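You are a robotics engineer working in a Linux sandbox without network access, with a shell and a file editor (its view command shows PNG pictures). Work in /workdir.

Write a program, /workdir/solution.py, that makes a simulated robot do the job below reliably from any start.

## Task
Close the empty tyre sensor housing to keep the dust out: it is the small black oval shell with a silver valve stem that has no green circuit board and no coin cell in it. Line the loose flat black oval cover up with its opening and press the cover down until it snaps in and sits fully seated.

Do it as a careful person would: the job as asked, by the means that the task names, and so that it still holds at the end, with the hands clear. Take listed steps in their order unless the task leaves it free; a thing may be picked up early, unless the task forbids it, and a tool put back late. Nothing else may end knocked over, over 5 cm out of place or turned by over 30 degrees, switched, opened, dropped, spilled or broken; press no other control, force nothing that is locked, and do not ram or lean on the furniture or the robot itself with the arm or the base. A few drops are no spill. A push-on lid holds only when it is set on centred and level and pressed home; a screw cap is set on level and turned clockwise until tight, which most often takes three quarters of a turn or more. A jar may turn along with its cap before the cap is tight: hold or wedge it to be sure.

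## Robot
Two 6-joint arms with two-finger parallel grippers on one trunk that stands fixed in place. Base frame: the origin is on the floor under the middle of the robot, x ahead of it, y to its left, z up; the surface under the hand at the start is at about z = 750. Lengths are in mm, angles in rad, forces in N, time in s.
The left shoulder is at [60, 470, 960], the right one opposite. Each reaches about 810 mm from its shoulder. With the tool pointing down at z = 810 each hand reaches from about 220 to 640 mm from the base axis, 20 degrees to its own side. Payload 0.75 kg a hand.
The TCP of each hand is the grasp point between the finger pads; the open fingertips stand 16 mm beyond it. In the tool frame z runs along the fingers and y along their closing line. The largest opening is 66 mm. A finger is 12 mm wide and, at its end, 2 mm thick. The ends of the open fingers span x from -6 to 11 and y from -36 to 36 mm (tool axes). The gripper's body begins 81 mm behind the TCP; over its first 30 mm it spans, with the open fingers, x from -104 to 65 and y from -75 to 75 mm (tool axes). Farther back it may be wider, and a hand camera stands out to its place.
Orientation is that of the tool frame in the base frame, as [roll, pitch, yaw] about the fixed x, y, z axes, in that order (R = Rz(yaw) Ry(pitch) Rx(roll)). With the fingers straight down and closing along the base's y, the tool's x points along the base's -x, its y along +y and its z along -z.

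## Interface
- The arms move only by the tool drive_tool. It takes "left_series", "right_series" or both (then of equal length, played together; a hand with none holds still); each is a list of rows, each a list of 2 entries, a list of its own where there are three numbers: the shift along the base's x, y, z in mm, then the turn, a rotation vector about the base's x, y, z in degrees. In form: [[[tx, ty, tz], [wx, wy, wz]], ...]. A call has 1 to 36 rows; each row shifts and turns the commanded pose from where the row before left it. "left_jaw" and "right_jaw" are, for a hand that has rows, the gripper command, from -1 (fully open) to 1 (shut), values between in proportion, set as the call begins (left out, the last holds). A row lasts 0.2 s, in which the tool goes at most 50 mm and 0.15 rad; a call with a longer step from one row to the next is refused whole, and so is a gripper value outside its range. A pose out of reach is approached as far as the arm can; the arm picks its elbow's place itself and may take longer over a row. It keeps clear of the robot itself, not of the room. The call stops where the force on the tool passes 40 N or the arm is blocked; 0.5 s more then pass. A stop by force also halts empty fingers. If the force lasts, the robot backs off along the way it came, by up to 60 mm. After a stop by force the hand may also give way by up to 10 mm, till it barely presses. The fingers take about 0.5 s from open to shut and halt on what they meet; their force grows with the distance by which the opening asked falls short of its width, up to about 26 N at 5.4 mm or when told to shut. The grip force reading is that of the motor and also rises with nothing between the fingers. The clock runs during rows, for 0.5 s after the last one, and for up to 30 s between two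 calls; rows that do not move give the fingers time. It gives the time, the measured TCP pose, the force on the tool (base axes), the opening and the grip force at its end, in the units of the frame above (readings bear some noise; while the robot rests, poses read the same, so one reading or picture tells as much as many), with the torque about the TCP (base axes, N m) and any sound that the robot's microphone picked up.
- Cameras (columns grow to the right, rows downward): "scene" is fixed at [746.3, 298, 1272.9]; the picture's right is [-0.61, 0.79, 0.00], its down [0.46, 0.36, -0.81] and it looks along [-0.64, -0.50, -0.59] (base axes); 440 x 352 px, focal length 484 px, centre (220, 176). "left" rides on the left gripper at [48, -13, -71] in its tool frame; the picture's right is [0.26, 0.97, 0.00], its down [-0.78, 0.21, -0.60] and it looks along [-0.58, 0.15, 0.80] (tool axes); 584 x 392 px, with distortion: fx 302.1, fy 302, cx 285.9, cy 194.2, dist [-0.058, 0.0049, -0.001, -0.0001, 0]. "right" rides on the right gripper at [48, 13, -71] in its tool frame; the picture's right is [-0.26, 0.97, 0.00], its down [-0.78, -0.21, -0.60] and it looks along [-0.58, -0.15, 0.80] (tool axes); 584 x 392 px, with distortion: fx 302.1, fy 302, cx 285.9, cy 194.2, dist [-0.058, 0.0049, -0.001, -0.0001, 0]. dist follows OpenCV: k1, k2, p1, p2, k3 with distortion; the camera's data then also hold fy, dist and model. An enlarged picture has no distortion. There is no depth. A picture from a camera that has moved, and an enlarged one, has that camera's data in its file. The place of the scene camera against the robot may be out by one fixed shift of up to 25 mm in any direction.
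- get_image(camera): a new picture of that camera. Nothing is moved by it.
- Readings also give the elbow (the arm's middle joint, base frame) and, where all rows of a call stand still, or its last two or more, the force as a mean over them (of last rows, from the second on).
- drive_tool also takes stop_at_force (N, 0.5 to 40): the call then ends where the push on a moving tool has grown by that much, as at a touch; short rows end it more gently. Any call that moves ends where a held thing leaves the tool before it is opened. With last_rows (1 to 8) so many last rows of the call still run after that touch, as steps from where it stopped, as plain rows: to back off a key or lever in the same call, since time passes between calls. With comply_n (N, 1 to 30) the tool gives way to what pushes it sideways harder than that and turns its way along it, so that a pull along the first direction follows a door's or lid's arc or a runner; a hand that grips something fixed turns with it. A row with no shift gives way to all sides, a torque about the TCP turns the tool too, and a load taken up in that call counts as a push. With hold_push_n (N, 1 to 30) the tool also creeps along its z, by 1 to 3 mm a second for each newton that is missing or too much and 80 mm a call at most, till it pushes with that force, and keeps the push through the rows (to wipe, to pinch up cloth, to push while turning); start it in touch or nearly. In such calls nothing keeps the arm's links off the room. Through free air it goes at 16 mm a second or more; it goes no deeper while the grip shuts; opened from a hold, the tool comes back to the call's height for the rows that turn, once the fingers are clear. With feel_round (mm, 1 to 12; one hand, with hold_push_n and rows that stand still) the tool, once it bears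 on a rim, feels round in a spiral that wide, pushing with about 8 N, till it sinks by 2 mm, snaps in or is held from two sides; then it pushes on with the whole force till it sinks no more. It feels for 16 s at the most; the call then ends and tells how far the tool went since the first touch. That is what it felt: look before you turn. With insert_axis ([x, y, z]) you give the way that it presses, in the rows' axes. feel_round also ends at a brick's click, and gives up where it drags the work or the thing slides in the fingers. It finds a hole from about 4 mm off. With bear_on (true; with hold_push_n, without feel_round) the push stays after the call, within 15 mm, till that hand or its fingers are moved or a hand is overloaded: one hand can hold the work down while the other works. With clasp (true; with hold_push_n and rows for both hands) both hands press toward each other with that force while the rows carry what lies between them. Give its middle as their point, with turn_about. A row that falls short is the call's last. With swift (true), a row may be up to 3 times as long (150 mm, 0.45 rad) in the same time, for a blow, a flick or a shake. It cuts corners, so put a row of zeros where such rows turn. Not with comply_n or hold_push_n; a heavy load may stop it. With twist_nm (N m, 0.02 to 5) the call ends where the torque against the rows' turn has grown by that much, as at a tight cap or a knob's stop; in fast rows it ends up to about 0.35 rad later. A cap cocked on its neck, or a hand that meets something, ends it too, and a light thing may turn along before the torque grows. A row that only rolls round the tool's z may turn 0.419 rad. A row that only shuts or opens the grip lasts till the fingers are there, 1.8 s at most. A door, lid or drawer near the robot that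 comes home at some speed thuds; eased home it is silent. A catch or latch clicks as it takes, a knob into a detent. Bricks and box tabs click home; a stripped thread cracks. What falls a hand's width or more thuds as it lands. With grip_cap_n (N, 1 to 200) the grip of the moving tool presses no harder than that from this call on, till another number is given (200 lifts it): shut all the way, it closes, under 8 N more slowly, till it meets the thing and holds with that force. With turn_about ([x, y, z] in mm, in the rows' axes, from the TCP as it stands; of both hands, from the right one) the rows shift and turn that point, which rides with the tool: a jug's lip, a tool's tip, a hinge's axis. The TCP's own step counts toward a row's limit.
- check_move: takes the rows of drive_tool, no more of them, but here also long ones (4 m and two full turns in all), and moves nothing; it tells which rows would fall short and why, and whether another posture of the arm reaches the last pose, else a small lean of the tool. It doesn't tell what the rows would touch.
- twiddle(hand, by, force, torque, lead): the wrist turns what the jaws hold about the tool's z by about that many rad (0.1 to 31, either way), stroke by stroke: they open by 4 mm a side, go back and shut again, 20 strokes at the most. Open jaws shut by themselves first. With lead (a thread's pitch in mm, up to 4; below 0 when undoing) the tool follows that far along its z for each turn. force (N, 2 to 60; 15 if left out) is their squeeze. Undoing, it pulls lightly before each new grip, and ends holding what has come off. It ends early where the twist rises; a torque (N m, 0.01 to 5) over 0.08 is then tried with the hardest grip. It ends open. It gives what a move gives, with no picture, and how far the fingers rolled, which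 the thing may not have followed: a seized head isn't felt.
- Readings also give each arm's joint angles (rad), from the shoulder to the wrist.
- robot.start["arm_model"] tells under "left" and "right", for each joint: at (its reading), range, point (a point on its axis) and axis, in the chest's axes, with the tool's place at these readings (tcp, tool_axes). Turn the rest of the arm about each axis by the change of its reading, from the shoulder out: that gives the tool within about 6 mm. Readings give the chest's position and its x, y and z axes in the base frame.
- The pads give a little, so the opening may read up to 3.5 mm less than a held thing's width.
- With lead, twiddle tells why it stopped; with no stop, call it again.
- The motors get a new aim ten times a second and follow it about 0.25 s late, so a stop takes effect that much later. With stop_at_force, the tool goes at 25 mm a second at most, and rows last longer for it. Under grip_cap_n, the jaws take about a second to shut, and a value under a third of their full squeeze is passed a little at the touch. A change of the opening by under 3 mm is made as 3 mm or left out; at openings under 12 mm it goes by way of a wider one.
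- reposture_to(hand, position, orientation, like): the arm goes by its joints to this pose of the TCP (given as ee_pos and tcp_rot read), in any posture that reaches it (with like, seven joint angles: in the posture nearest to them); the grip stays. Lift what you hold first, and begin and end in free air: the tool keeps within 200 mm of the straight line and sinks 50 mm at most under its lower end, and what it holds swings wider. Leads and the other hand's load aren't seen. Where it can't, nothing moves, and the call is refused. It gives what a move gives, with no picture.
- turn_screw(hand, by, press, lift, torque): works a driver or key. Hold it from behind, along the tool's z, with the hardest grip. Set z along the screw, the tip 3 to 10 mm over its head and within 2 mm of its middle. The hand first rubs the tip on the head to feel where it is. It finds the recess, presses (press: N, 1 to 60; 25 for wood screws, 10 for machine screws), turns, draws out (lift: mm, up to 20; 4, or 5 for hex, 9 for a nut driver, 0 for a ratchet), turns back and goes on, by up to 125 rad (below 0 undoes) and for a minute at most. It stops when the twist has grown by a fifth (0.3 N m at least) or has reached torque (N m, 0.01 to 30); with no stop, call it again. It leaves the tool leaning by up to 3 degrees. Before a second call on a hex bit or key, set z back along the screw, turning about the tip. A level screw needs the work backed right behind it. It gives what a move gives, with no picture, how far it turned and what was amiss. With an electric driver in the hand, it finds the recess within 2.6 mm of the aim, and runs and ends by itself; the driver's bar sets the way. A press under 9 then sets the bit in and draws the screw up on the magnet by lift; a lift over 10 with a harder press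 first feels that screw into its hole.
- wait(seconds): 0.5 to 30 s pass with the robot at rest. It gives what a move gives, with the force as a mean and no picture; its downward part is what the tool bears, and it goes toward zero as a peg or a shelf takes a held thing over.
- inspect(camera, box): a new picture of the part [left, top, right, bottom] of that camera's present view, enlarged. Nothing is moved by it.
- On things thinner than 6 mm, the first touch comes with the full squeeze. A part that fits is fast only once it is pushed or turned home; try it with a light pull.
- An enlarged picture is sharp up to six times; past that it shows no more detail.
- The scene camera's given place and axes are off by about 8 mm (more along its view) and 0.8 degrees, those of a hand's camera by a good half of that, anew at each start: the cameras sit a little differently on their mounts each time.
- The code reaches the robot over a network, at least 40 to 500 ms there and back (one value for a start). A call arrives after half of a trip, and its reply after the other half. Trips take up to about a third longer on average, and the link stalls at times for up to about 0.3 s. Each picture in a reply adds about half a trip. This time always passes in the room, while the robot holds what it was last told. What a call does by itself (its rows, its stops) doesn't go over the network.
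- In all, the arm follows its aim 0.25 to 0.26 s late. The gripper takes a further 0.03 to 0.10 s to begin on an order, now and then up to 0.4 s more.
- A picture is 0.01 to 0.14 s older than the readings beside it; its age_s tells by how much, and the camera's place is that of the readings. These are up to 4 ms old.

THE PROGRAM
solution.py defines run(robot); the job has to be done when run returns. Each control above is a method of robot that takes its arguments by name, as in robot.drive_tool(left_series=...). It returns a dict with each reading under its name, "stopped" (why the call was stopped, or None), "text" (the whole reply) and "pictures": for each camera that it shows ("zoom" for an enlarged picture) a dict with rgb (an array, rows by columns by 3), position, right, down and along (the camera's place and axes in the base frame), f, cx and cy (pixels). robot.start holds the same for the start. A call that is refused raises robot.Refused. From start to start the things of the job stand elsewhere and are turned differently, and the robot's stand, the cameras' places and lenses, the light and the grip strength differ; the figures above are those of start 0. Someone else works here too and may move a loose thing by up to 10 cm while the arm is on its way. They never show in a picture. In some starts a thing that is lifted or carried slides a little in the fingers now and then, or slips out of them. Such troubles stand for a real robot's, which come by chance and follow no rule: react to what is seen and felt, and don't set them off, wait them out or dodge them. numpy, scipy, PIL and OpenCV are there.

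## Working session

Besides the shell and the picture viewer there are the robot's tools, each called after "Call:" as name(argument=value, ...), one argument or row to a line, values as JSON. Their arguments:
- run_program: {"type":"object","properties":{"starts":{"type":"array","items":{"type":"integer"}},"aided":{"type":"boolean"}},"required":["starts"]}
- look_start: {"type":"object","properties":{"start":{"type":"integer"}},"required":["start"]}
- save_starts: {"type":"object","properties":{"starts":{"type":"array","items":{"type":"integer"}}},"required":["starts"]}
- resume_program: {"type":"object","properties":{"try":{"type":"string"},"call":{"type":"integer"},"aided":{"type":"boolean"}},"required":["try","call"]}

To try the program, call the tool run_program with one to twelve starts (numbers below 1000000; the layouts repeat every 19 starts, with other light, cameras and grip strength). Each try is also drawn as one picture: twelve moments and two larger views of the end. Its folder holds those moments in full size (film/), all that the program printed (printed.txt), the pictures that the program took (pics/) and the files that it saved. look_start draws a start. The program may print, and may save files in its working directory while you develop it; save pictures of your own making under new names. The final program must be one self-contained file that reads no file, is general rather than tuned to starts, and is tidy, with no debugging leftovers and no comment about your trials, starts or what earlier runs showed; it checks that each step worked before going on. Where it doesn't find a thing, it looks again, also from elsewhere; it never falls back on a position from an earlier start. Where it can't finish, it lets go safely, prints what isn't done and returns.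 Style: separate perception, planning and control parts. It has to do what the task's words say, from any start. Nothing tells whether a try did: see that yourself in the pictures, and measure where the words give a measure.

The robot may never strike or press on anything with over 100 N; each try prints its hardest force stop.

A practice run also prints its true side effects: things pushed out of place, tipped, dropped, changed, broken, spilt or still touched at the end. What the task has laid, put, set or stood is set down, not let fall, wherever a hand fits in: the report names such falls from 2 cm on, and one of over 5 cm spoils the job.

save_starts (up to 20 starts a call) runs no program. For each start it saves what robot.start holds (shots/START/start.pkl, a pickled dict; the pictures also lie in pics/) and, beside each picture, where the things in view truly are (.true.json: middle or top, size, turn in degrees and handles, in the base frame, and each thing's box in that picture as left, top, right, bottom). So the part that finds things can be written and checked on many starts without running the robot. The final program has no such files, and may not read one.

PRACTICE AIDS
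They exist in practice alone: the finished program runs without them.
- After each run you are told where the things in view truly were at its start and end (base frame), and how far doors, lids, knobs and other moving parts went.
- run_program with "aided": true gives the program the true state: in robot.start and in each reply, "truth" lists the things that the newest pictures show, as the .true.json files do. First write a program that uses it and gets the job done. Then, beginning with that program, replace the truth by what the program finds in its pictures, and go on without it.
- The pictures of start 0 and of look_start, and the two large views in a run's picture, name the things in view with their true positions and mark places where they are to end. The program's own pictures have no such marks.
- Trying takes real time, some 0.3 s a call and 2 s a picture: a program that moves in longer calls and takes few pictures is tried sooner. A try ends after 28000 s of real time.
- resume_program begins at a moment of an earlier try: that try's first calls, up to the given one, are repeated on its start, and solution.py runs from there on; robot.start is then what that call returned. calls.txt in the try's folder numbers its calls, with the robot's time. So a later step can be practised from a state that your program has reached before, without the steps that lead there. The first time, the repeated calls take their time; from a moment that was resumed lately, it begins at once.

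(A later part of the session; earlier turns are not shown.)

Call:
run_program(
  starts=[712,713,714,715,716,717,718,735],
)

```text
start 712: the program ran to its end; ended at 326 s after 315 calls; force stops 0; side effects: none; picture: runs/084_start712/film.png
truly, at the start (base frame, mm): empty sensor housing middle [376.0, -121.0, 763.0], turned -171.0 degrees; valve nut middle [375.0, -134.0, 764.0], turned to 0.0 degrees (shut 0.0, open 720.0); sensor cover middle [400.0, 150.0, 751.0], turned -90.0 degrees; spares box lid middle [620.0, 226.0, 898.0], turned to -0.0 degrees (shut 0.0, open 150.0); spares box middle [622.0, 234.0, 825.0], turned -21.0 degrees; old coin cell middle [600.0, -106.0, 753.0], turned -77.0 degrees; sensor board middle [606.0, -131.0, 753.0], turned -77.0 degrees; thread spool middle [664.0, 218.0, 774.0], turned -90.0 degrees; nail brush middle [490.0, 480.0, 767.0], turned -115.0 degrees
truly, at the end (base frame, mm): empty sensor housing middle [375.0, -124.0, 763.0], turned -175.0 degrees; nail brush middle [490.0, 480.0, 767.0], turned -115.0 degrees; valve nut middle [373.0, -137.0, 764.0], turned to 0.0 degrees (shut 0.0, open 720.0); bare sensor board middle [522.0, -497.0, 753.0], turned -95.0 degrees; sensor cover middle [374.0, -105.0, 761.0], turned -173.0 degrees; tester button middle [550.0, -543.0, 774.0], slid to -0.0 (shut 0.0, open 2.0); new coin cell middle [511.0, -602.0, 753.0], turned -50.0 degrees; spares box lid middle [620.0, 226.0, 898.0], turned to -0.0 degrees (shut 0.0, open 150.0); spares box middle [622.0, 234.0, 825.0], turned -21.0 degrees; cell tester middle [600.0, -535.0, 764.0], turned -90.0 degrees; sponge middle [565.0, 620.0, 766.0]; reader switch middle [559.0, -630.0, 777.0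], slid to 0.0 (shut 0.0, open 12.0)
truly, parts that move: valve nut turns from 0 (shut) to 720 (open) degrees: 0 at the start, 0 to 0 on the way, 0 at the end; spares box lid turns from 0 (shut) to 150 (open) degrees: -0 at the start, -0 to -0 on the way, -0 at the end; lamp switch slides from 0 (shut) to 12 (open) mm: 12 at the start, 12 to 12 on the way, 12 at the end; tester button slides from 0 (shut) to 2 (open) mm: -0 at the start, -0 to -0 on the way, -0 at the end; reader switch slides from 0 (shut) to 12 (open) mm: 0 at the start, 0 to 0 on the way, 0 at the end; zip bag flap turns from 0 (shut) to 120 (open) degrees: -0 at the start, -0 to -0 on the way, -0 at the end; zip bag flap turns from 0 (shut) to 120 (open) degrees: -0 at the start, -0 to -0 on the way, -0 at the end; zip bag flap turns from 0 (shut) to 120 (open) degrees: -0 at the start, -0 to -0 on the way, -0 at the end
Setback: the cover did not snap in.

start 713: the program ran to its end; ended at 107 s after 78 calls; force stops 0; side effects: none; picture: runs/084_start713/film.png
truly, at the start (base frame, mm): empty sensor housing middle [334.0, 29.0, 763.0], turned -104.0 degrees; valve nut middle [345.0, 23.0, 764.0], turned to 0.0 degrees (shut 0.0, open 720.0); sensor cover middle [400.0, 100.0, 751.0], turned -90.0 degrees; spares box lid middle [620.0, 176.0, 898.0], turned to -0.0 degrees (shut 0.0, open 150.0); spares box middle [622.0, 184.0, 825.0], turned -21.0 degrees; nail brush middle [490.0, 430.0, 767.0], turned -115.0 degrees; old coin cell middle [600.0, -156.0, 753.0], turned -77.0 degrees; zip bag flap middle [626.0, -56.0, 752.0], turned to -0.0 degrees (shut 0.0, open 120.0); sensor board middle [606.0, -181.0, 753.0], turned -77.0 degrees; zip bag middle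 [637.0, -70.0, 753.0], turned -90.0 degrees; new coin cell middle [649.0, -85.0, 753.0], turned 28.0 degrees; zip bag flap middle [666.0, -157.0, 752.0], turned to -0.0 degrees (shut 0.0, open 120.0); new coin cell middle [684.0, -137.0, 755.0], turned -66.0 degrees; old coin cell middle [696.0, -13.0, 755.0], turned -83.0 degrees; zip bag middle [699.0, -123.0, 755.0], turned -90.0 degrees; sensor board middle [699.0, -38.0, 755.0], turned -83.0 degrees
truly, at the end (base frame, mm): empty sensor housing middle [333.0, 30.0, 763.0], turned -104.0 degrees; bare sensor board middle [522.0, -547.0, 753.0], turned -95.0 degrees; sponge middle [565.0, 570.0, 766.0]; sensor cover middle [314.0, 34.0, 761.0], turned -105.0 degrees; tester button middle [550.0, -593.0, 774.0], slid to -0.0 (shut 0.0, open 2.0); spares box lid middle [620.0, 176.0, 898.0], turned to -0.0 degrees (shut 0.0, open 150.0); valve nut middle [345.0, 23.0, 764.0], turned to 0.0 degrees (shut 0.0, open 720.0); marker pen middle [490.0, 680.0, 759.0], turned -15.0 degrees; spares box middle [622.0, 184.0, 825.0], turned -21.0 degrees
truly, parts that move: valve nut turns from 0 (shut) to 720 (open) degrees: 0 at the start, 0 to 0 on the way, 0 at the end; spares box lid turns from 0 (shut) to 150 (open) degrees: -0 at the start, -0 to -0 on the way, -0 at the end; zip bag flap turns from 0 (shut) to 120 (open) degrees: -0 at the start, -0 to -0 on the way, -0 at the end; zip bag flap turns from 0 (shut) to 120 (open) degrees: -0 at the start, -0 to -0 on the way, -0 at the end; lamp switch slides from 0 (shut) to 12 (open) mm: 12 at the start, 12 to 12 on the way, 12 at the end; tester button slides from 0 (shut) to 2 (open) mm: -0 at the start, -0 to -0 on the way, -0 at the end; valve nut turns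 from 0 (shut) to 720 (open) degrees: 0 at the start, 0 to 0 on the way, 0 at the end; valve nut turns from 0 (shut) to 720 (open) degrees: 0 at the start, 0 to 0 on the way, 0 at the end

start 714: the program ran to its end; ended at 290 s after 193 calls; force stops 0; side effects: none; picture: runs/084_start714/film.png
truly, at the start (base frame, mm): empty sensor housing middle [523.0, -104.0, 763.0], turned 123.0 degrees; valve nut middle [510.0, -108.0, 764.0], turned to 0.0 degrees (shut 0.0, open 720.0); sensor cover middle [400.0, 100.0, 751.0], turned -90.0 degrees; old coin cell middle [600.0, -156.0, 753.0], turned -77.0 degrees; sensor board middle [606.0, -181.0, 753.0], turned -77.0 degrees; spares box lid middle [620.0, 176.0, 898.0], turned to -0.0 degrees (shut 0.0, open 150.0); zip bag middle [637.0, -70.0, 753.0], turned -90.0 degrees; new coin cell middle [649.0, -85.0, 753.0], turned 28.0 degrees; zip bag flap middle [666.0, -157.0, 752.0], turned to -0.0 degrees (shut 0.0, open 120.0); zip bag middle [675.0, -171.0, 753.0], turned -90.0 degrees; spares box middle [622.0, 184.0, 825.0], turned -21.0 degrees; new coin cell middle [684.0, -137.0, 755.0], turned -66.0 degrees; new coin cell middle [688.0, -184.0, 753.0], turned -132.0 degrees; zip bag middle [699.0, -123.0, 755.0], turned -90.0 degrees; zip bag flap middle [710.0, -111.0, 755.0], turned to -0.0 degrees (shut 0.0, open 120.0); sensor board middle [699.0, -38.0, 755.0], turned -83.0 degrees
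truly, at the end (base frame, mm): empty sensor housing middle [529.0, -82.0, 763.0], turned 124.0 degrees; nail brush middle [490.0, 430.0, 767.0], turned -115.0 degrees; bare sensor board middle [522.0, -547.0, 753.0], turned -95.0 degrees; tester button middle [550.0, -593.0, 774.0], slid to -0.0 (shut 0.0, open 2.0); sponge middle [565.0, 570.0, 766.0]; spares box lid middle [620.0, 176.0, 898.0], turned to -0.0 degrees (shut 0.0, open 150.0); new coin cell middle [511.0, -652.0, 753.0], turned -50.0 degrees; marker pen middle [490.0, 680.0, 759.0], turned -15.0 degrees; valve nut middle [516.0, -87.0, 764.0], turned to 0.0 degrees (shut 0.0, open 720.0); spares box middle [622.0, 184.0, 825.0], turned -21.0 degrees
truly, parts that move: valve nut turns from 0 (shut) to 720 (open) degrees: 0 at the start, 0 to 0 on the way, 0 at the end; spares box lid turns from 0 (shut) to 150 (open) degrees: -0 at the start, -0 to -0 on the way, -0 at the end; zip bag flap turns from 0 (shut) to 120 (open) degrees: -0 at the start, -0 to -0 on the way, -0 at the end; zip bag flap turns from 0 (shut) to 120 (open) degrees: -0 at the start, -0 to -0 on the way, -0 at the end; lamp switch slides from 0 (shut) to 12 (open) mm: 12 at the start, 12 to 12 on the way, 12 at the end; tester button slides from 0 (shut) to 2 (open) mm: -0 at the start, -0 to -0 on the way, -0 at the end; zip bag flap turns from 0 (shut) to 120 (open) degrees: -0 at the start, -0 to -0 on the way, -0 at the end; zip bag flap turns from 0 (shut) to 120 (open) degrees: -0 at the start, -0 to -0 on the way, -0 at the end
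Setback: the housing is not where it was.
Setback: the left arm stopped in row 5 (left hand): the held thing left the tool; the commanded pose is now the measured one.

start 715: the program ran to its end; ended at 205 s after 174 calls; force stops 0; side effects: none; picture: runs/084_start715/film.png
truly, at the start (base frame, mm): empty sensor housing middle [462.0, 0.0, 763.0], turned -20.0 degrees; valve nut middle [469.0, 11.0, 764.0], turned to 0.0 degrees (shut 0.0, open 720.0); sensor cover middle [450.0, 100.0, 751.0], turned -90.0 degrees; spares box lid middle [670.0, 176.0, 898.0], turned to -0.0 degrees (shut 0.0, open 150.0); nail brush middle [540.0, 430.0, 767.0], turned -115.0 degrees; spares box middle [672.0, 185.0, 825.0], turned -21.0 degrees; old coin cell middle [650.0, -156.0, 753.0], turned -77.0 degrees; sensor board middle [656.0, -180.0, 753.0], turned -77.0 degrees; zip bag flap middle [676.0, -56.0, 752.0], turned to -0.0 degrees (shut 0.0, open 120.0); zip bag middle [687.0, -70.0, 753.0], turned -90.0 degrees; lamp switch middle [333.0, 586.0, 786.0], slid to 12.0 (shut 0.0, open 12.0); new coin cell middle [699.0, -84.0, 753.0], turned 28.0 degrees
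truly, at the end (base frame, mm): empty sensor housing middle [470.0, -10.0, 763.0], turned -17.0 degrees; nail brush middle [540.0, 430.0, 767.0], turned -115.0 degrees; bare sensor board middle [572.0, -547.0, 753.0], turned -95.0 degrees; tester button middle [600.0, -593.0, 774.0], slid to -0.0 (shut 0.0, open 2.0)
truly, parts that move: valve nut turns from 0 (shut) to 720 (open) degrees: 0 at the start, 0 to 0 on the way, 0 at the end; spares box lid turns from 0 (shut) to 150 (open) degrees: -0 at the start, -0 to -0 on the way, -0 at the end; zip bag flap turns from 0 (shut) to 120 (open) degrees: -0 at the start, -0 to -0 on the way, -0 at the end; lamp switch slides from 0 (shut) to 12 (open) mm: 12 at the start, 12 to 12 on the way, 12 at the end; tester button slides from 0 (shut) to 2 (open) mm: -0 at the start, -0 to -0 on the way, -0 at the end; zip bag flap turns from 0 (shut) to 120 (open) degrees: -0 at the start, -0 to -0 on the way, -0 at the end; zip bag flap turns from 0 (shut) to 120 (open) degrees: -0 at the start, -0 to -0 on the way, -0 at the end; zip bag flap turns from 0 (shut) to 120 (open) degrees: -0 at the start, -0 to -0 on the way, -0 at the end
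Setback: the housing is not where it was.

start 716: the program ran to its end; ended at 198 s after 153 calls; force stops 0; side effects: none; picture: runs/084_start716/film.png
truly, at the start (base frame, mm): empty sensor housing middle [458.0, 34.0, 763.0], turned 42.0 degrees; sensor cover middle [400.0, 150.0, 751.0], turned -90.0 degrees; valve nut middle [452.0, 46.0, 764.0], turned to 0.0 degrees (shut 0.0, open 720.0); spares box lid middle [620.0, 226.0, 898.0], turned to -0.0 degrees (shut 0.0, open 150.0); spares box middle [622.0, 235.0, 825.0], turned -21.0 degrees; old coin cell middle [600.0, -106.0, 753.0], turned -77.0 degrees; sensor board middle [606.0, -130.0, 753.0], turned -77.0 degrees; zip bag flap middle [626.0, -6.0, 752.0], turned to -0.0 degrees (shut 0.0, open 120.0); zip bag middle [637.0, -20.0, 753.0], turned -90.0 degrees; new coin cell middle [649.0, -34.0, 753.0], turned 28.0 degrees; zip bag flap middle [666.0, -107.0, 752.0], turned to -0.0 degrees (shut 0.0, open 120.0); zip bag middle [675.0, -121.0, 753.0], turned -90.0 degrees; new coin cell middle [684.0, -87.0, 755.0], turned -65.0 degrees; new coin cell middle [688.0, -134.0, 753.0], turned -132.0 degrees; zip bag middle [699.0, -73.0, 755.0], turned -90.0 degrees; zip bag flap middle [710.0, -61.0, 755.0], turned to -0.0 degrees (shut 0.0, open 120.0)
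truly, at the end (base frame, mm): empty sensor housing middle [467.0, 37.0, 763.0], turned 44.0 degrees; bare sensor board middle [522.0, -497.0, 753.0], turned -95.0 degrees; tester button middle [550.0, -543.0, 774.0], slid to -0.0 (shut 0.0, open 2.0); new coin cell middle [511.0, -602.0, 753.0], turned -50.0 degrees; spares box lid middle [620.0, 226.0, 898.0], turned to -0.0 degrees (shut 0.0, open 150.0); spares box middle [622.0, 235.0, 825.0], turned -21.0 degrees; cell tester middle [600.0, -535.0, 764.0], turned -90.0 degrees; reader switch middle [559.0, -630.0, 777.0], slid to 0.0 (shut 0.0, open 12.0); valve nut middle [460.0, 48.0, 764.0], turned to -0.0 degrees (shut 0.0, open 720.0)
truly, parts that move: valve nut turns from 0 (shut) to 720 (open) degrees: 0 at the start, 0 to 0 on the way, -0 at the end; spares box lid turns from 0 (shut) to 150 (open) degrees: -0 at the start, -0 to -0 on the way, -0 at the end; zip bag flap turns from 0 (shut) to 120 (open) degrees: -0 at the start, -0 to -0 on the way, -0 at the end; zip bag flap turns from 0 (shut) to 120 (open) degrees: -0 at the start, -0 to -0 on the way, -0 at the end; zip bag flap turns from 0 (shut) to 120 (open) degrees: -0 at the start, -0 to -0 on the way, -0 at the end; lamp switch slides from 0 (shut) to 12 (open) mm: 12 at the start, 12 to 12 on the way, 12 at the end; reader switch slides from 0 (shut) to 12 (open) mm: 0 at the start, 0 to 0 on the way, 0 at the end; tester button slides from 0 (shut) to 2 (open) mm: -0 at the start, -0 to -0 on the way, -0 at the end
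Setback: the housing is not where it was.

start 717: the program ran to its end; ended at 164 s after 151 calls; force stops 0; side effects: none; picture: runs/084_start717/film.png
truly, at the start (base frame, mm): empty sensor housing middle [423.0, -122.0, 763.0], turned -167.0 degrees; valve nut middle [423.0, -135.0, 764.0], turned to 0.0 degrees (shut 0.0, open 720.0); sensor cover middle [400.0, 100.0, 751.0], turned -90.0 degrees; old coin cell middle [600.0, -156.0, 753.0], turned -77.0 degrees; sensor board middle [606.0, -181.0, 753.0], turned -77.0 degrees; spares box lid middle [620.0, 176.0, 898.0], turned to -0.0 degrees (shut 0.0, open 150.0); zip bag flap middle [626.0, -56.0, 752.0], turned to -0.0 degrees (shut 0.0, open 120.0); zip bag middle [637.0, -70.0, 753.0], turned -90.0 degrees; new coin cell middle [649.0, -85.0, 753.0], turned 28.0 degrees; zip bag flap middle [666.0, -157.0, 752.0], turned to -0.0 degrees (shut 0.0, open 120.0); zip bag middle [675.0, -171.0, 753.0], turned -90.0 degrees; spares box middle [622.0, 184.0, 825.0], turned -21.0 degrees; new coin cell middle [684.0, -137.0, 755.0], turned -66.0 degrees; new coin cell middle [688.0, -184.0, 753.0], turned -132.0 degrees; zip bag middle [699.0, -123.0, 755.0], turned -90.0 degrees; zip bag flap middle [710.0, -111.0, 755.0], turned to -0.0 degrees (shut 0.0, open 120.0)
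truly, at the end (base frame, mm): empty sensor housing middle [424.0, -121.0, 763.0], turned -167.0 degrees; nail brush middle [490.0, 430.0, 767.0], turned -115.0 degrees; valve nut middle [424.0, -134.0, 764.0], turned to 0.0 degrees (shut 0.0, open 720.0); bare sensor board middle [522.0, -547.0, 753.0], turned -95.0 degrees; sensor cover middle [420.0, -102.0, 761.0], turned -167.0 degrees; sponge middle [565.0, 570.0, 766.0]; spares box lid middle [620.0, 176.0, 898.0], turned to -0.0 degrees (shut 0.0, open 150.0); new coin cell middle [511.0, -652.0, 753.0], turned -50.0 degrees; marker pen middle [490.0, 680.0, 759.0], turned -15.0 degrees; spares box middle [622.0, 184.0, 825.0], turned -21.0 degrees
truly, parts that move: valve nut turns from 0 (shut) to 720 (open) degrees: 0 at the start, 0 to 0 on the way, 0 at the end; spares box lid turns from 0 (shut) to 150 (open) degrees: -0 at the start, -0 to -0 on the way, -0 at the end; zip bag flap turns from 0 (shut) to 120 (open) degrees: -0 at the start, -0 to -0 on the way, -0 at the end; zip bag flap turns from 0 (shut) to 120 (open) degrees: -0 at the start, -0 to -0 on the way, -0 at the end; zip bag flap turns from 0 (shut) to 120 (open) degrees: -0 at the start, -0 to -0 on the way, -0 at the end; lamp switch slides from 0 (shut) to 12 (open) mm: 12 at the start, 12 to 12 on the way, 12 at the end; tester button slides from 0 (shut) to 2 (open) mm: -0 at the start, -0 to -0 on the way, -0 at the end; zip bag flap turns from 0 (shut) to 120 (open) degrees: -0 at the start, -0 to -0 on the way, -0 at the end
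Setback: the left arm stopped in row 5 (left hand): the held thing left the tool; the commanded pose is now the measured one.

start 718: the program ran to its end; ended at 413 s after 294 calls; force stops 0; side effects: none; picture: runs/084_start718/film.png
truly, at the start (base frame, mm): empty sensor housing middle [512.0, -93.0, 763.0], turned -15.0 degrees; valve nut middle [518.0, -81.0, 764.0], turned to 0.0 degrees (shut 0.0, open 720.0); spares box lid middle [620.0, 176.0, 898.0], turned to -0.0 degrees (shut 0.0, open 150.0); sensor cover middle [400.0, 100.0, 751.0], turned -90.0 degrees; old coin cell middle [600.0, -156.0, 753.0], turned -77.0 degrees; sensor board middle [606.0, -181.0, 753.0], turned -77.0 degrees; spares box middle [622.0, 184.0, 825.0], turned -21.0 degrees; zip bag flap middle [626.0, -56.0, 752.0], turned to -0.0 degrees (shut 0.0, open 120.0); zip bag middle [637.0, -70.0, 753.0], turned -90.0 degrees; new coin cell middle [649.0, -85.0, 753.0], turned 28.0 degrees; zip bag flap middle [666.0, -157.0, 752.0], turned to -0.0 degrees (shut 0.0, open 120.0); zip bag middle [675.0, -171.0, 753.0], turned -90.0 degrees; new coin cell middle [684.0, -137.0, 755.0], turned -66.0 degrees; new coin cell middle [688.0, -184.0, 753.0], turned -132.0 degrees; zip bag middle [699.0, -123.0, 755.0], turned -90.0 degrees; thread spool middle [664.0, 168.0, 774.0], turned -90.0 degrees
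truly, at the end (base frame, mm): empty sensor housing middle [508.0, -91.0, 763.0], turned -7.0 degrees; lamp switch middle [283.0, 586.0, 786.0], slid to 12.0 (shut 0.0, open 12.0); nail brush middle [490.0, 430.0, 767.0], turned -115.0 degrees; bare sensor board middle [522.0, -547.0, 753.0], turned -95.0 degrees; tester button middle [550.0, -593.0, 774.0], slid to -0.0 (shut 0.0, open 2.0); sponge middle [565.0, 570.0, 766.0]; sensor cover middle [506.0, -110.0, 761.0], turned 172.0 degrees; spares box lid middle [620.0, 176.0, 898.0], turned to -0.0 degrees (shut 0.0, open 150.0); marker pen middle [490.0, 680.0, 759.0], turned -15.0 degrees; valve nut middle [513.0, -79.0, 764.0], turned to 0.0 degrees (shut 0.0, open 720.0); spares box middle [622.0, 184.0, 825.0], turned -21.0 degrees
truly, parts that move: valve nut turns from 0 (shut) to 720 (open) degrees: 0 at the start, 0 to 0 on the way, 0 at the end; spares box lid turns from 0 (shut) to 150 (open) degrees: -0 at the start, -0 to -0 on the way, -0 at the end; zip bag flap turns from 0 (shut) to 120 (open) degrees: -0 at the start, -0 to -0 on the way, -0 at the end; zip bag flap turns from 0 (shut) to 120 (open) degrees: -0 at the start, -0 to -0 on the way, -0 at the end; zip bag flap turns from 0 (shut) to 120 (open) degrees: -0 at the start, -0 to -0 on the way, -0 at the end; lamp switch slides from 0 (shut) to 12 (open) mm: 12 at the start, 12 to 12 on the way, 12 at the end; tester button slides from 0 (shut) to 2 (open) mm: -0 at the start, -0 to -0 on the way, -0 at the end; zip bag flap turns from 0 (shut) to 120 (open) degrees: -0 at the start, -0 to -0 on the way, -0 at the end
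Setback: the cover lies askew on the housing.

start 735: the program ran to its end; ended at 203 s after 166 calls; force stops 0; side effects: none; picture: runs/084_start735/film.png
truly, at the start (base frame, mm): empty sensor housing middle [458.0, 34.0, 763.0], turned 42.0 degrees; spares box lid middle [620.0, 226.0, 898.0], turned to -0.0 degrees (shut 0.0, open 150.0); valve nut middle [452.0, 46.0, 764.0], turned to 0.0 degrees (shut 0.0, open 720.0); nail brush middle [490.0, 480.0, 767.0], turned -115.0 degrees; spares box middle [622.0, 235.0, 825.0], turned -21.0 degrees; sensor cover middle [400.0, 150.0, 751.0], turned -90.0 degrees; old coin cell middle [600.0, -106.0, 753.0], turned -77.0 degrees; sensor board middle [606.0, -130.0, 753.0], turned -77.0 degrees; zip bag flap middle [626.0, -6.0, 752.0], turned to -0.0 degrees (shut 0.0, open 120.0); zip bag middle [637.0, -20.0, 753.0], turned -90.0 degrees; new coin cell middle [649.0, -34.0, 753.0], turned 28.0 degrees; sponge middle [565.0, 620.0, 766.0]; zip bag flap middle [666.0, -107.0, 752.0], turned to -0.0 degrees (shut 0.0, open 120.0); new coin cell middle [684.0, -87.0, 755.0], turned -65.0 degrees; zip bag middle [675.0, -121.0, 753.0], turned -90.0 degrees; zip bag middle [699.0, -73.0, 755.0], turned -90.0 degrees
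truly, at the end (base frame, mm): empty sensor housing middle [459.0, 33.0, 763.0], turned 42.0 degrees; nail brush middle [490.0, 480.0, 767.0], turned -115.0 degrees; bare sensor board middle [522.0, -497.0, 753.0], turned -95.0 degrees; tester button middle [550.0, -543.0, 774.0], slid to -0.0 (shut 0.0, open 2.0); new coin cell middle [511.0, -602.0, 753.0], turned -50.0 degrees; spares box lid middle [620.0, 226.0, 898.0], turned to -0.0 degrees (shut 0.0, open 150.0); spares box middle [622.0, 235.0, 825.0], turned -21.0 degrees; cell tester middle [600.0, -535.0, 764.0], turned -90.0 degrees; reader switch middle [559.0, -630.0, 777.0], slid to 0.0 (shut 0.0, open 12.0); valve nut middle [453.0, 45.0, 764.0], turned to 0.0 degrees (shut 0.0, open 720.0); sponge middle [565.0, 620.0, 766.0]
truly, parts that move: spares box lid turns from 0 (shut) to 150 (open) degrees: -0 at the start, -0 to -0 on the way, -0 at the end; valve nut turns from 0 (shut) to 720 (open) degrees: 0 at the start, 0 to 0 on the way, 0 at the end; zip bag flap turns from 0 (shut) to 120 (open) degrees: -0 at the start, -0 to -0 on the way, -0 at the end; zip bag flap turns from 0 (shut) to 120 (open) degrees: -0 at the start, -0 to -0 on the way, -0 at the end; lamp switch slides from 0 (shut) to 12 (open) mm: 12 at the start, 12 to 12 on the way, 12 at the end; tester button slides from 0 (shut) to 2 (open) mm: -0 at the start, -0 to -0 on the way, -0 at the end; reader switch slides from 0 (shut) to 12 (open) mm: 0 at the start, 0 to 0 on the way, 0 at the end; valve nut turns from 0 (shut) to 720 (open) degrees: 0 at the start, 0 to 0 on the way, 0 at the end
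```

```bash
cd /workdir && cmp solution.py old/final_083.py && echo same; cat mp.py; python3 mp.py 083.710:-1 084.714:-1 084.715:-1 084.716:-1 084.735:-1 084.712:-1; ls
```

```text
same
import sys,cv2,numpy as np,glob
o=[]
for a in sys.argv[1:]:
    d,ns=a.split(':')
    r,s=d.split('.')
    for n in ns.split(','):
        fs=sorted(glob.glob(f'runs/{r}_start{s}/pics/*.png'))
        f=fs[int(n)] if n.startswith('-') else glob.glob(f'runs/{r}_start{s}/pics/{int(n):03d}_*.png')[0]
        im=cv2.imread(f);im=(255*(im/255.)**0.6).astype(np.uint8)
        k=min(420/im.shape[1],300/im.shape[0]);im=cv2.resize(im,None,fx=k,fy=k,interpolation=cv2.INTER_AREA)
        c=np.zeros((300,420,3),np.uint8);c[:im.shape[0],:im.shape[1]]=im[:300,:420]
        cv2.putText(c,s+' '+f.split('/')[-1],(4,14),0,.5,(0,255,255),1);o.append(c)
while len(o)%3:o.append(np.zeros_like(o[0]))
cv2.imwrite('v/a.png',np.vstack([np.hstack(o[i:i+3]) for i in range(0,len(o),3)]))
dev.py
e1.py
e2.py
e3.py
ed.py
ends.py
insp.py
insp2.py
keep.py
lg.sh
m1.py
m2.py
m3.py
m4.py
m5.py
m6.py
m7.py
m8.py
mk.sh
mont.py
mp.py
old
pics
plain.pkl
plainev.py
plainset.py
plan19.py
reg.py
runs
sh.py
shots
solution.py
speck.py
specks.npy
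src
start0
t1.py
t10.py
t11.py
t12.py
t13.py
t14.py
t15.py
t16.py
t17.py
t18.py
t19.py
t2.py
t20.py
t21.py
t22.py
t23.py
t24.py
t25.py
t26.py
t27.py
t28.py
t29.py
t3.py
t30.py
t31.py
t32.py
t33.py
t34.py
t35.py
t36.py
t37.py
t38.py
t4.py
t5.py
t515.py
t6.py
t7.py
t8.py
t9.py
v
x1.py
x10.py
x11.py
x12.py
x13.py
x14.py
x15.py
x16.py
x2.py
x3.py
x4.py
x5.py
x6.py
x7.py
x8.py
x8b.py
x9.py
xlib.py
xres.py
```

View /workdir/v/a.png

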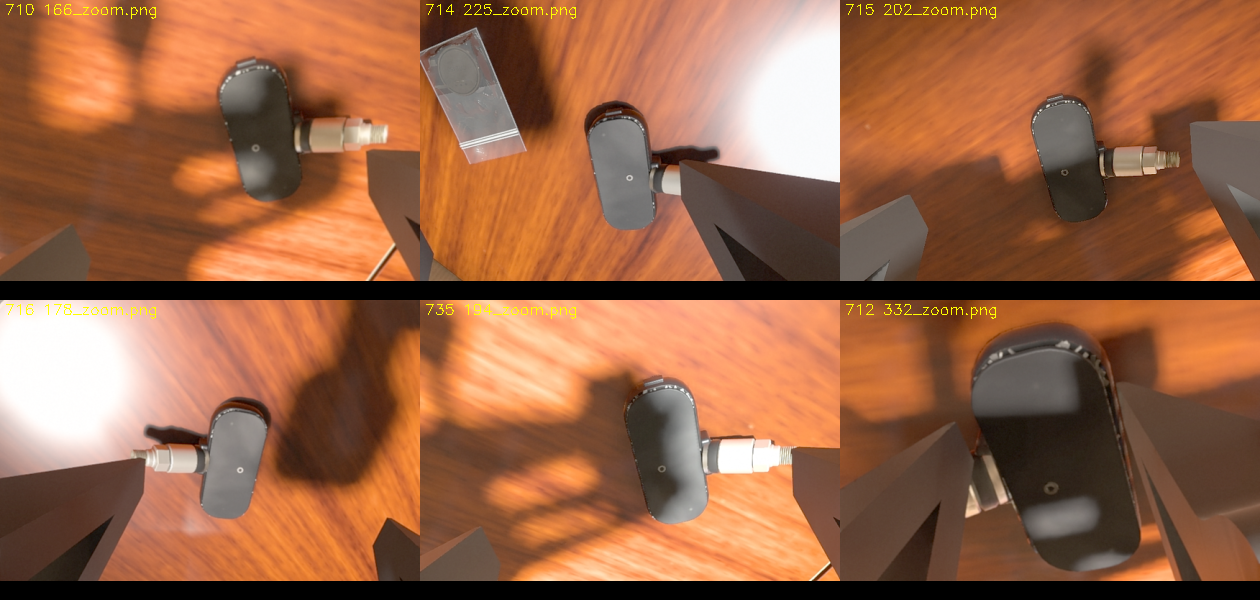

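```bash
cd /workdir && for d in 083_start710 084_start712 084_start714 084_start715 084_start716 084_start735; do echo "== $d"; ls runs/$d runs/$d/film; ls runs/$d/pics/*.png | tail -5; cat runs/$d/printed.txt | tail -20; done
```

```text
== 083_start710
runs/083_start710:
calls.txt
film
film.png
pics
printed.txt
solution.py

runs/083_start710/film:
00_0s.png
01_13s.png
02_29s.png
03_42s.png
04_54s.png
05_70s.png
06_82s.png
07_98s.png
08_109s.png
09_122s.png
10_145s.png
11_161s.png
runs/083_start710/pics/125_zoom.png
runs/083_start710/pics/128_zoom.png
runs/083_start710/pics/149_zoom.png
runs/083_start710/pics/151_zoom.png
runs/083_start710/pics/166_zoom.png
== 084_start712
runs/084_start712:
calls.txt
film
film.png
pics
printed.txt
solution.py

runs/084_start712/film:
00_0s.png
01_24s.png
02_41s.png
03_63s.png
04_80s.png
05_104s.png
06_124s.png
07_155s.png
08_185s.png
09_231s.png
10_272s.png
11_326s.png
runs/084_start712/pics/319_zoom.png
runs/084_start712/pics/321_zoom.png
runs/084_start712/pics/323_zoom.png
runs/084_start712/pics/329_zoom.png
runs/084_start712/pics/332_zoom.png
Setback: the cover did not snap in.
== 084_start714
runs/084_start714:
calls.txt
film
film.png
pics
printed.txt
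solution.py

runs/084_start714/film:
00_0s.png
01_18s.png
02_39s.png
03_55s.png
04_75s.png
05_91s.png
06_120s.png
07_148s.png
08_177s.png
09_209s.png
10_245s.png
11_290s.png
runs/084_start714/pics/183_zoom.png
runs/084_start714/pics/203_zoom.png
runs/084_start714/pics/205_zoom.png
runs/084_start714/pics/208_zoom.png
runs/084_start714/pics/225_zoom.png
Setback: the housing is not where it was.
Setback: the left arm stopped in row 5 (left hand): the held thing left the tool; the commanded pose is now the measured one.
== 084_start715
runs/084_start715:
calls.txt
film
film.png
pics
printed.txt
solution.py

runs/084_start715/film:
00_0s.png
01_19s.png
02_30s.png
03_47s.png
04_64s.png
05_82s.png
06_94s.png
07_111s.png
08_132s.png
09_157s.png
10_179s.png
11_205s.png
runs/084_start715/pics/162_zoom.png
runs/084_start715/pics/180_zoom.png
runs/084_start715/pics/183_zoom.png
runs/084_start715/pics/185_zoom.png
runs/084_start715/pics/202_zoom.png
Setback: the housing is not where it was.
== 084_start716
runs/084_start716:
calls.txt
film
film.png
pics
printed.txt
solution.py

runs/084_start716/film:
00_0s.png
01_18s.png
02_32s.png
03_51s.png
04_61s.png
05_78s.png
06_92s.png
07_115s.png
08_129s.png
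09_154s.png
10_172s.png
11_198s.png
runs/084_start716/pics/133_zoom.png
runs/084_start716/pics/137_zoom.png
runs/084_start716/pics/157_zoom.png
runs/084_start716/pics/159_zoom.png
runs/084_start716/pics/178_zoom.png
Setback: the housing is not where it was.
== 084_start735
runs/084_start735:
calls.txt
film
film.png
pics
printed.txt
solution.py

runs/084_start735/film:
00_0s.png
01_19s.png
02_31s.png
03_47s.png
04_65s.png
05_81s.png
06_95s.png
07_112s.png
08_133s.png
09_158s.png
10_177s.png
11_203s.png
runs/084_start735/pics/152_zoom.png
runs/084_start735/pics/156_zoom.png
runs/084_start735/pics/175_zoom.png
runs/084_start735/pics/177_zoom.png
runs/084_start735/pics/194_zoom.png
```

```bash
cd /workdir && tail -45 runs/084_start712/calls.txt | cut -c1-260; for d in 083_start710 084_start714 084_start715 084_start716 084_start735 084_start712; do echo "== $d"; grep -n -i -E "click|snap|sound|thud" runs/$d/calls.txt | cut -c1-200; done; grep -n "def " solution.py | sed -n 1,200p
```

```text
271 280.8 s drive_tool
272 282.2 s drive_tool
273 283.0 s reposture_to
274 283.0 s inspect
275 284.7 s drive_tool
276 287.9 s drive_tool
277 287.9 s inspect
278 289.2 s drive_tool
279 289.3 s inspect
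280 290.5 s drive_tool
281 290.6 s inspect
282 291.9 s drive_tool
283 291.9 s inspect
284 293.2 s drive_tool
285 293.3 s inspect
286 294.6 s drive_tool
287 294.6 s inspect
288 295.6 s drive_tool
289 296.8 s drive_tool
290 298.0 s drive_tool
291 299.1 s drive_tool
292 300.3 s drive_tool
293 300.4 s inspect
294 301.4 s drive_tool
295 302.4 s drive_tool
296 302.5 s inspect
297 303.7 s drive_tool
298 304.9 s drive_tool
299 305.8 s drive_tool
300 306.8 s drive_tool
301 308.0 s drive_tool
302 309.1 s drive_tool
303 310.3 s drive_tool
304 311.3 s drive_tool
305 314.0 s drive_tool
306 314.9 s drive_tool
307 315.9 s drive_tool
308 316.9 s drive_tool
309 317.8 s drive_tool
310 318.8 s drive_tool
311 320.0 s drive_tool
312 321.1 s drive_tool
313 321.9 s reposture_to
314 323.3 s drive_tool
315 326.1 s drive_tool
== 083_start710
== 084_start714
== 084_start715
== 084_start716
== 084_start735
== 084_start712
17:def frame(position=(0, 0, 0), rotation=None):
26:def turn(axis, degrees):
30:def shift(x=0.0, y=0.0, z=0.0):
34:def inverse(pose):
38:def apply(pose, points):
42:def from_vector(vector):
47:def to_vector(pose):
51:def difference(target, current):
56:def heading(pose):
60:def upright(x, y, z, degrees):
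64:def level(pose):
68:def span(first, second):
73:def aligned(pose, direction):
78:def oval(length, width, radius, height=0.0):
86:def oval_distance(points, length, width, radius):
92:def grid(half_x, half_y, step):
138:def hull_of(part, margin=0.0):
146:def redness(rgb):
157:    def __init__(self, picture, camera):
168:    def project(self, pose, points):
175:    def cast(self, pose, pixels, heights):
181:    def scale(self, pose):
185:    def sample(self, image, pixels):
189:    def without(self, pose, *bodies):
198:    def shows(self, pixels):
202:def camera_pose(picture):
207:def peak_offset(before, at, after):
212:def solve(residuals, start, spread, noise):
227:def search_ovals(view, plane, reach, angles, step, count):
252:def outline_points(outline, count=160):
262:def find_edges(view, pixels, normals, reach):
283:def fit_cover(view, guess, spread, reaches):
303:        def residuals(v):
311:def looks_plain(view, pose):
324:def locate_cover(view, guess, reach):
332:def locate_held_cover(view, tips, guess):
343:def has_slid(view, pose):
353:def find_mark(view, plane, reach):
365:def marked_poses(view, mark, rests):
373:def locate_by_mark(view, guess, reach, rests):
380:    def score(pose):
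390:def locate_resting_cover(view, guess, reach):
398:def locate_seated_cover(view, guess, reach):
407:def find_specks(view, scale):
419:def vote_poses(view, specks, guess, reach, angles, heights, count):
436:def fit_specks(view, specks, guess, play):
450:        def residuals(v):
457:def match_housing(view, guess, reach, angles, heights, play):
466:def locate_housing(view, guess, reach):
473:def locate_covered_housing(view, cover, guess):
480:def rim_pattern(view, housing, margin):
491:def learn_rim(view, housing):
498:def follow_rim(view, rim, guess, reach):
521:def finger_edges(opening):
529:def finger_bodies(opening):
536:def locate_camera(pictures, mount, opening):
572:def toward(pose, goal):
577:def facing(pose, shoulder):
581:def overreach(part, shoulder):
586:def leaning(tips, shoulder, way=(0, 0, 0)):
598:def clearance(housing, cover):
605:def room(housing, points):
612:def finger_room(housing, pose):
617:def behind(cover, way):
623:def shove(housing, cover):
629:def hidden_housing(cover):
634:def grip_place(housing, cover):
647:def way_in(part, shoulder):
653:def way_home(part, home, shoulder):
659:def twist_home(part, home):
664:def free_spot(housing, margin, shoulders, near):
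666:    def cost(spot):
675:def closing_effort(housing, cover, shoulder, shoulders):
685:def hovering(housing, held, gap):
692:def misalignment(cover, housing):
698:def carry_path(start, goal):
722:    def __init__(self, start, side):
732:    def forward(self, joints):
743:    def joints_for(self, pose, joints):
764:    def __init__(self, robot, side):
774:    def read(self, reply):
781:    def check(self, reply):
790:    def tips(self):
795:    def tool_for(self, tips):
798:    def level_by(self, pose, weight):
804:    def anchor(self):
816:    def jacobian(self):
822:    def drive(self, rows, opening=None, **options):
828:    def glide(self, commands, opening=None):
840:    def push_joints(self, change, opening=None):
850:    def change_for(self, tips):
856:    def travel(self, tips, opening=None):
862:    def relax(self):
866:    def nudge(self, tips):
878:    def settle(self, tips, sideways, height, degrees):
890:    def grip(self, opening, force=200):
894:    def touch(self, slide=(0, 0, 0), twist=0):
901:    def land(self):
906:    def strain(self, force):
910:    def press_harder(self, force):
915:    def rise(self, height):
922:    def withdraw(self):
934:    def __init__(self, robot, side):
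940:    def pinch(self):
950:    def loosen(self):
954:    def picture(self):
957:    def view(self, picture):
960:    def past_cover(self, view):
964:    def close_up(self, margin, *poses):
980:    def __init__(self, robot):
990:    def closed(self):
997:    def prepare(self):
1003:    def park(self, hand):
1006:    def stand_clear(self):
1009:    def go_high(self, hand, tips):
1015:    def use(self, hand):
1020:    def closer(self):
1027:    def pose(self, part):
1031:    def scan(self, wanted):
1050:    def survey(self):
1062:    def sight(self, part, reach):
1075:    def go_over(self, part):
1079:    def overlook(self, part):
1092:    def bear_on(self, place, way=(0, 0, 0)):
1098:    def slide(self, part, spot, way):
1111:    def draw_nearer(self, part):
1123:    def pick_up(self):
1142:    def straddle(self, part, place):
1151:    def take_off(self, place):
1171:    def lift(self, cover):
1176:    def measure_hold(self):
1184:    def holds_fast(self, view):
1189:    def carry(self, goal):
1197:    def put_down(self, margin, hands):
1209:    def fetch(self):
1216:    def find_crowded(self, missing):
1234:    def separate(self):
1246:    def take_stock(self):
1264:    def hover(self, ahead, gap, aside=0):
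1269:    def watch(self):
1280:    def lined_up(self):
1285:    def descend(self):
1302:    def line_up(self):
1319:    def set_on(self):
1331:    def press(self):
1349:    def close_housing(self):
1369:    def turn_back(self):
1385:    def slide_back(self):
1397:    def recover(self):
1407:    def persist(self, step, attempts):
1421:def run(robot):
```

View /workdir/runs/084_start712/film.png

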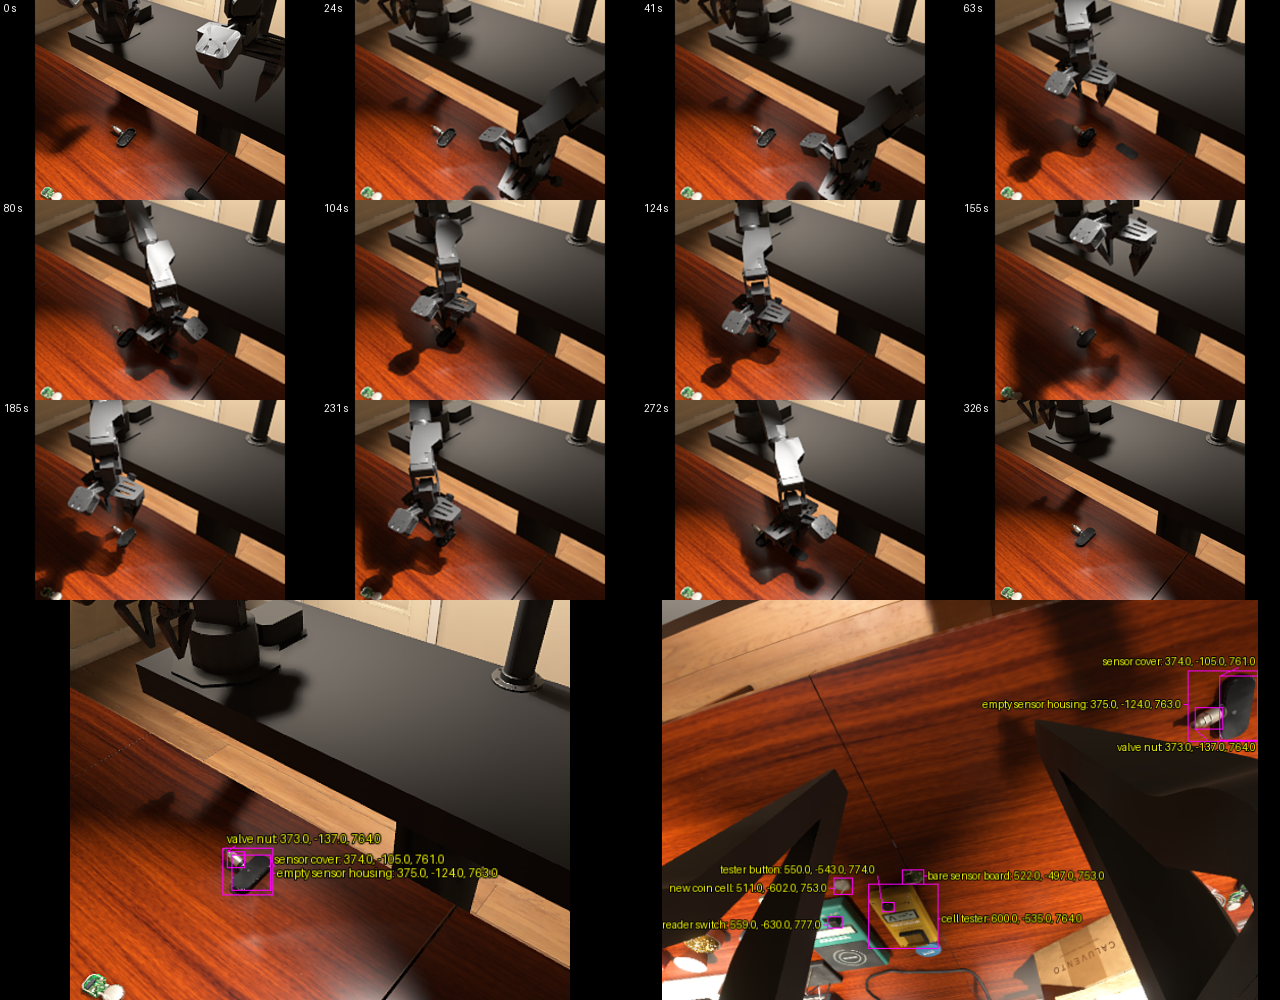

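```bash
cd /workdir && sed -n 760,790p solution.py; echo ...; sed -n 976,1002p solution.py; echo ...; sed -n 1315,1450p solution.py; grep -n -E "open\(|truth|imwrite|pickle|\.save" solution.py; for d in runs/083_* runs/084_*; do echo "$d: $(cat $d/printed.txt | tr '\n' '|' | cut -c1-260)"; cmp -s $d/solution.py solution.py || echo DIFFERENT; done
```

```text
    FRICTION = np.array([2, 17, 7, 2, 3, 2]) * 1e-3
    SAG = np.array([0, -24, -8, 0, 0, 0]) * 1e-3
    STIFFNESS = np.array([43, 220, 260, 20, 37, 10]) * 1e3

    def __init__(self, robot, side):
        self.robot, self.side = robot, side
        self.linkage = Linkage(robot.start, side)
        self.shoulder = frame(self.linkage.points[1])
        self.skew = frame()
        self.bias = self.SAG.copy()
        self.heard = ""
        self.read(robot.start)
        self.command = self.tool

    def read(self, reply):
        self.reply = reply
        rotation = Rotation.from_euler("xyz", reply[self.side + "_tcp_rot"]).as_matrix()
        self.tool = frame(reply[self.side + "_ee_pos"], rotation)
        self.opening = reply[self.side + "_opening"]
        self.joints = self.linkage.joints_for(self.tool, np.array(reply[self.side + "_joint angles"])[JOINTS])

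    def check(self, reply):
        """Take in the reply to a move, and raise a setback if the move was stopped."""
        self.read(reply)
        self.heard += "".join(line for line in reply["text"].splitlines() if line.startswith("heard"))
        if reply["stopped"]:
            self.command = self.tool
            raise Setback(f"the {self.side} arm {reply['stopped']}")

    @property
    def tips(self):
...
    """The steps of the job; one hand works at a time while the other is parked."""

    LOOKOUTS = [(250, 110), (360, 120), (300, 20), (400, 220), (220, 220)]

    def __init__(self, robot):
        self.robot = robot
        self.hands = [Hand(robot, "left"), Hand(robot, "right")]
        self.hand = self.hands[0]
        self.poses = {}
        self.rim = None
        self.home = None
        self.setback = None

    @property
    def closed(self):
        """Whether the cover has snapped in under a press, and has not popped out since."""
        heard = self.hand.heard
        return SEATED_COVER in self.poses and heard.rfind("snap") > heard.rfind("pop")

    # ---- moving between places

    def prepare(self):
        for hand in self.hands:
            hand.anchor()
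            self.park(hand)
            hand.mount = locate_camera([hand.start_picture, hand.picture()], hand.mount, hand.opening)

...
                return
            hand.travel(self.hover(0, 22))
        raise Setback("the cover keeps sliding in the fingers")

    def set_on(self):
        """Let the cover go, and check that it lies in line with the opening."""
        hand, housing = self.hand, self.pose(HOUSING)
        hand.held = None
        hand.grip(34)
        view = hand.close_up(7, housing)
        spread = [2, 2, 0.01, 0.02, 0.02, 3]
        cover, share = fit_cover(view, housing @ shift(z=COVER.height), spread, (3, 1.5, 0.7, 0.5))
        along, across = misalignment(cover, housing)
        if share < 0.25 or along > 1.55 or across > 1.4 or not looks_plain(view, cover):
            raise Setback("the cover lies askew on the housing")

    def press(self):
        """Press on the cover's middle with the shut fingers, harder by steps, until it snaps in."""
        hand, middle = self.hand, self.pose(HOUSING) @ shift(z=COVER.height)
        hand.travel(shift(z=14) @ hand.tips)
        hand.travel(leaning(middle @ shift(z=20), hand.shoulder), 0)
        hand.heard = ""
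        self.poses[SEATED_COVER] = middle
        self.bear_on(middle)
        added = 0
        while added < 24 and not self.closed:
            hand.press_harder(3)
            added += 3
        hand.press_harder(3)
        hand.press_harder(-added - 3)
        hand.withdraw()
        if not self.closed:
            raise Setback("the cover did not snap in")

    def close_housing(self):
        if self.closed:
            return
        self.take_stock()
        closer = self.closer()
        self.use(closer)
        self.draw_nearer(HOUSING)
        if overreach(self.poses[COVER], closer.shoulder) > SPARE_REACH:
            self.use(min(self.hands, key=lambda hand: overreach(self.poses[COVER], hand.shoulder)))
            self.fetch()
            self.put_down(HANDOVER_ROOM, self.hands)
            self.use(closer)
            self.draw_nearer(HOUSING)
        self.fetch()
        self.line_up()
        self.set_on()
        self.press()

    # ---- leaving the closed housing as it was first seen

    def turn_back(self):
        """If the closed housing has come to lie turned, turn it back on the table by its long sides."""
        hand = self.hand
        for _ in range(3):
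            angle = twist_home(self.poses[SEATED_COVER], self.home)
            if abs(angle) < 20:
                return
            self.straddle(SEATED_COVER, LOW_PLACE)
            hand.grip(0, 7)
            hand.touch(twist=angle)
            self.poses[SEATED_COVER] = self.poses[SEATED_COVER] @ turn(Z, angle)
            hand.grip(40)
            hand.withdraw()
            self.overlook(SEATED_COVER)
        raise Setback("the housing would not turn back")

    def slide_back(self):
        """If the closed housing is out of its place, slide it back by its cover."""
        for _ in range(3):
            way = way_home(self.poses[SEATED_COVER], self.home, self.hand.shoulder)
            if np.linalg.norm(way) < 25:
                return
            self.slide(SEATED_COVER, (0, 0, 0), way)
            self.overlook(SEATED_COVER)
        raise Setback("the housing would not slide back")

    # ---- setbacks

    def recover(self):
        """Get the hand clear after a setback, and lay a cover that is still held where the housing can't be."""
        hand = self.hand
        if hand.held is None and abs(hand.opening - COVER.outline[1]) < 4:
            hand.loosen()
        hand.withdraw()
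        if hand.held is not None and hand.opening > 20:
            self.put_down(135 if isinstance(self.setback, Missing) else 45, [hand])
        hand.held = self.setback = None

    def persist(self, step, attempts):
        """Try a step until it works, recovering after each setback; tells whether it did."""
        for _ in range(attempts):
            try:
                if self.setback is not None:
                    self.recover()
                step()
                return True
            except (Setback, self.robot.Refused) as setback:
                print(f"Setback: {setback}.")
                self.setback = setback
        return False


def run(robot):
    job = Job(robot)
    if job.persist(job.prepare, 3):
        job.persist(job.close_housing, 12)
    if job.closed and not job.persist(job.turn_back, 2):
        print("Not done: the housing is closed, but not turned back as it lay.")
    if job.closed and not job.persist(job.slide_back, 3):
        print("Not done: the housing is closed, but not back in its place.")
    if not job.persist(job.stand_clear, 3):
        print("Not done: the hand could not be parked.")
    if not job.closed:
        print("Not done: the cover is not snapped into the housing.")
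runs/083_start700: 
runs/083_start701: Setback: the cover sits badly in the fingers.|
runs/083_start702: Setback: the left arm stopped in row 5 (left hand): the held thing left the tool; the commanded pose is now the measured one.|Setback: the left arm stopped in row 4 (left hand): the held thing left the tool; the commanded pose is now the measured one.|
runs/083_start703: 
runs/083_start704: 
runs/083_start705: 
runs/083_start706: 
runs/083_start707: 
runs/083_start708: 
runs/083_start709: 
runs/083_start710: 
runs/083_start711: 
runs/084_start712: Setback: the cover did not snap in.|
runs/084_start713: 
runs/084_start714: Setback: the housing is not where it was.|Setback: the left arm stopped in row 5 (left hand): the held thing left the tool; the commanded pose is now the measured one.|
runs/084_start715: Setback: the housing is not where it was.|
runs/084_start716: Setback: the housing is not where it was.|
runs/084_start717: Setback: the left arm stopped in row 5 (left hand): the held thing left the tool; the commanded pose is now the measured one.|
runs/084_start718: Setback: the cover lies askew on the housing.|
runs/084_start735: 
```

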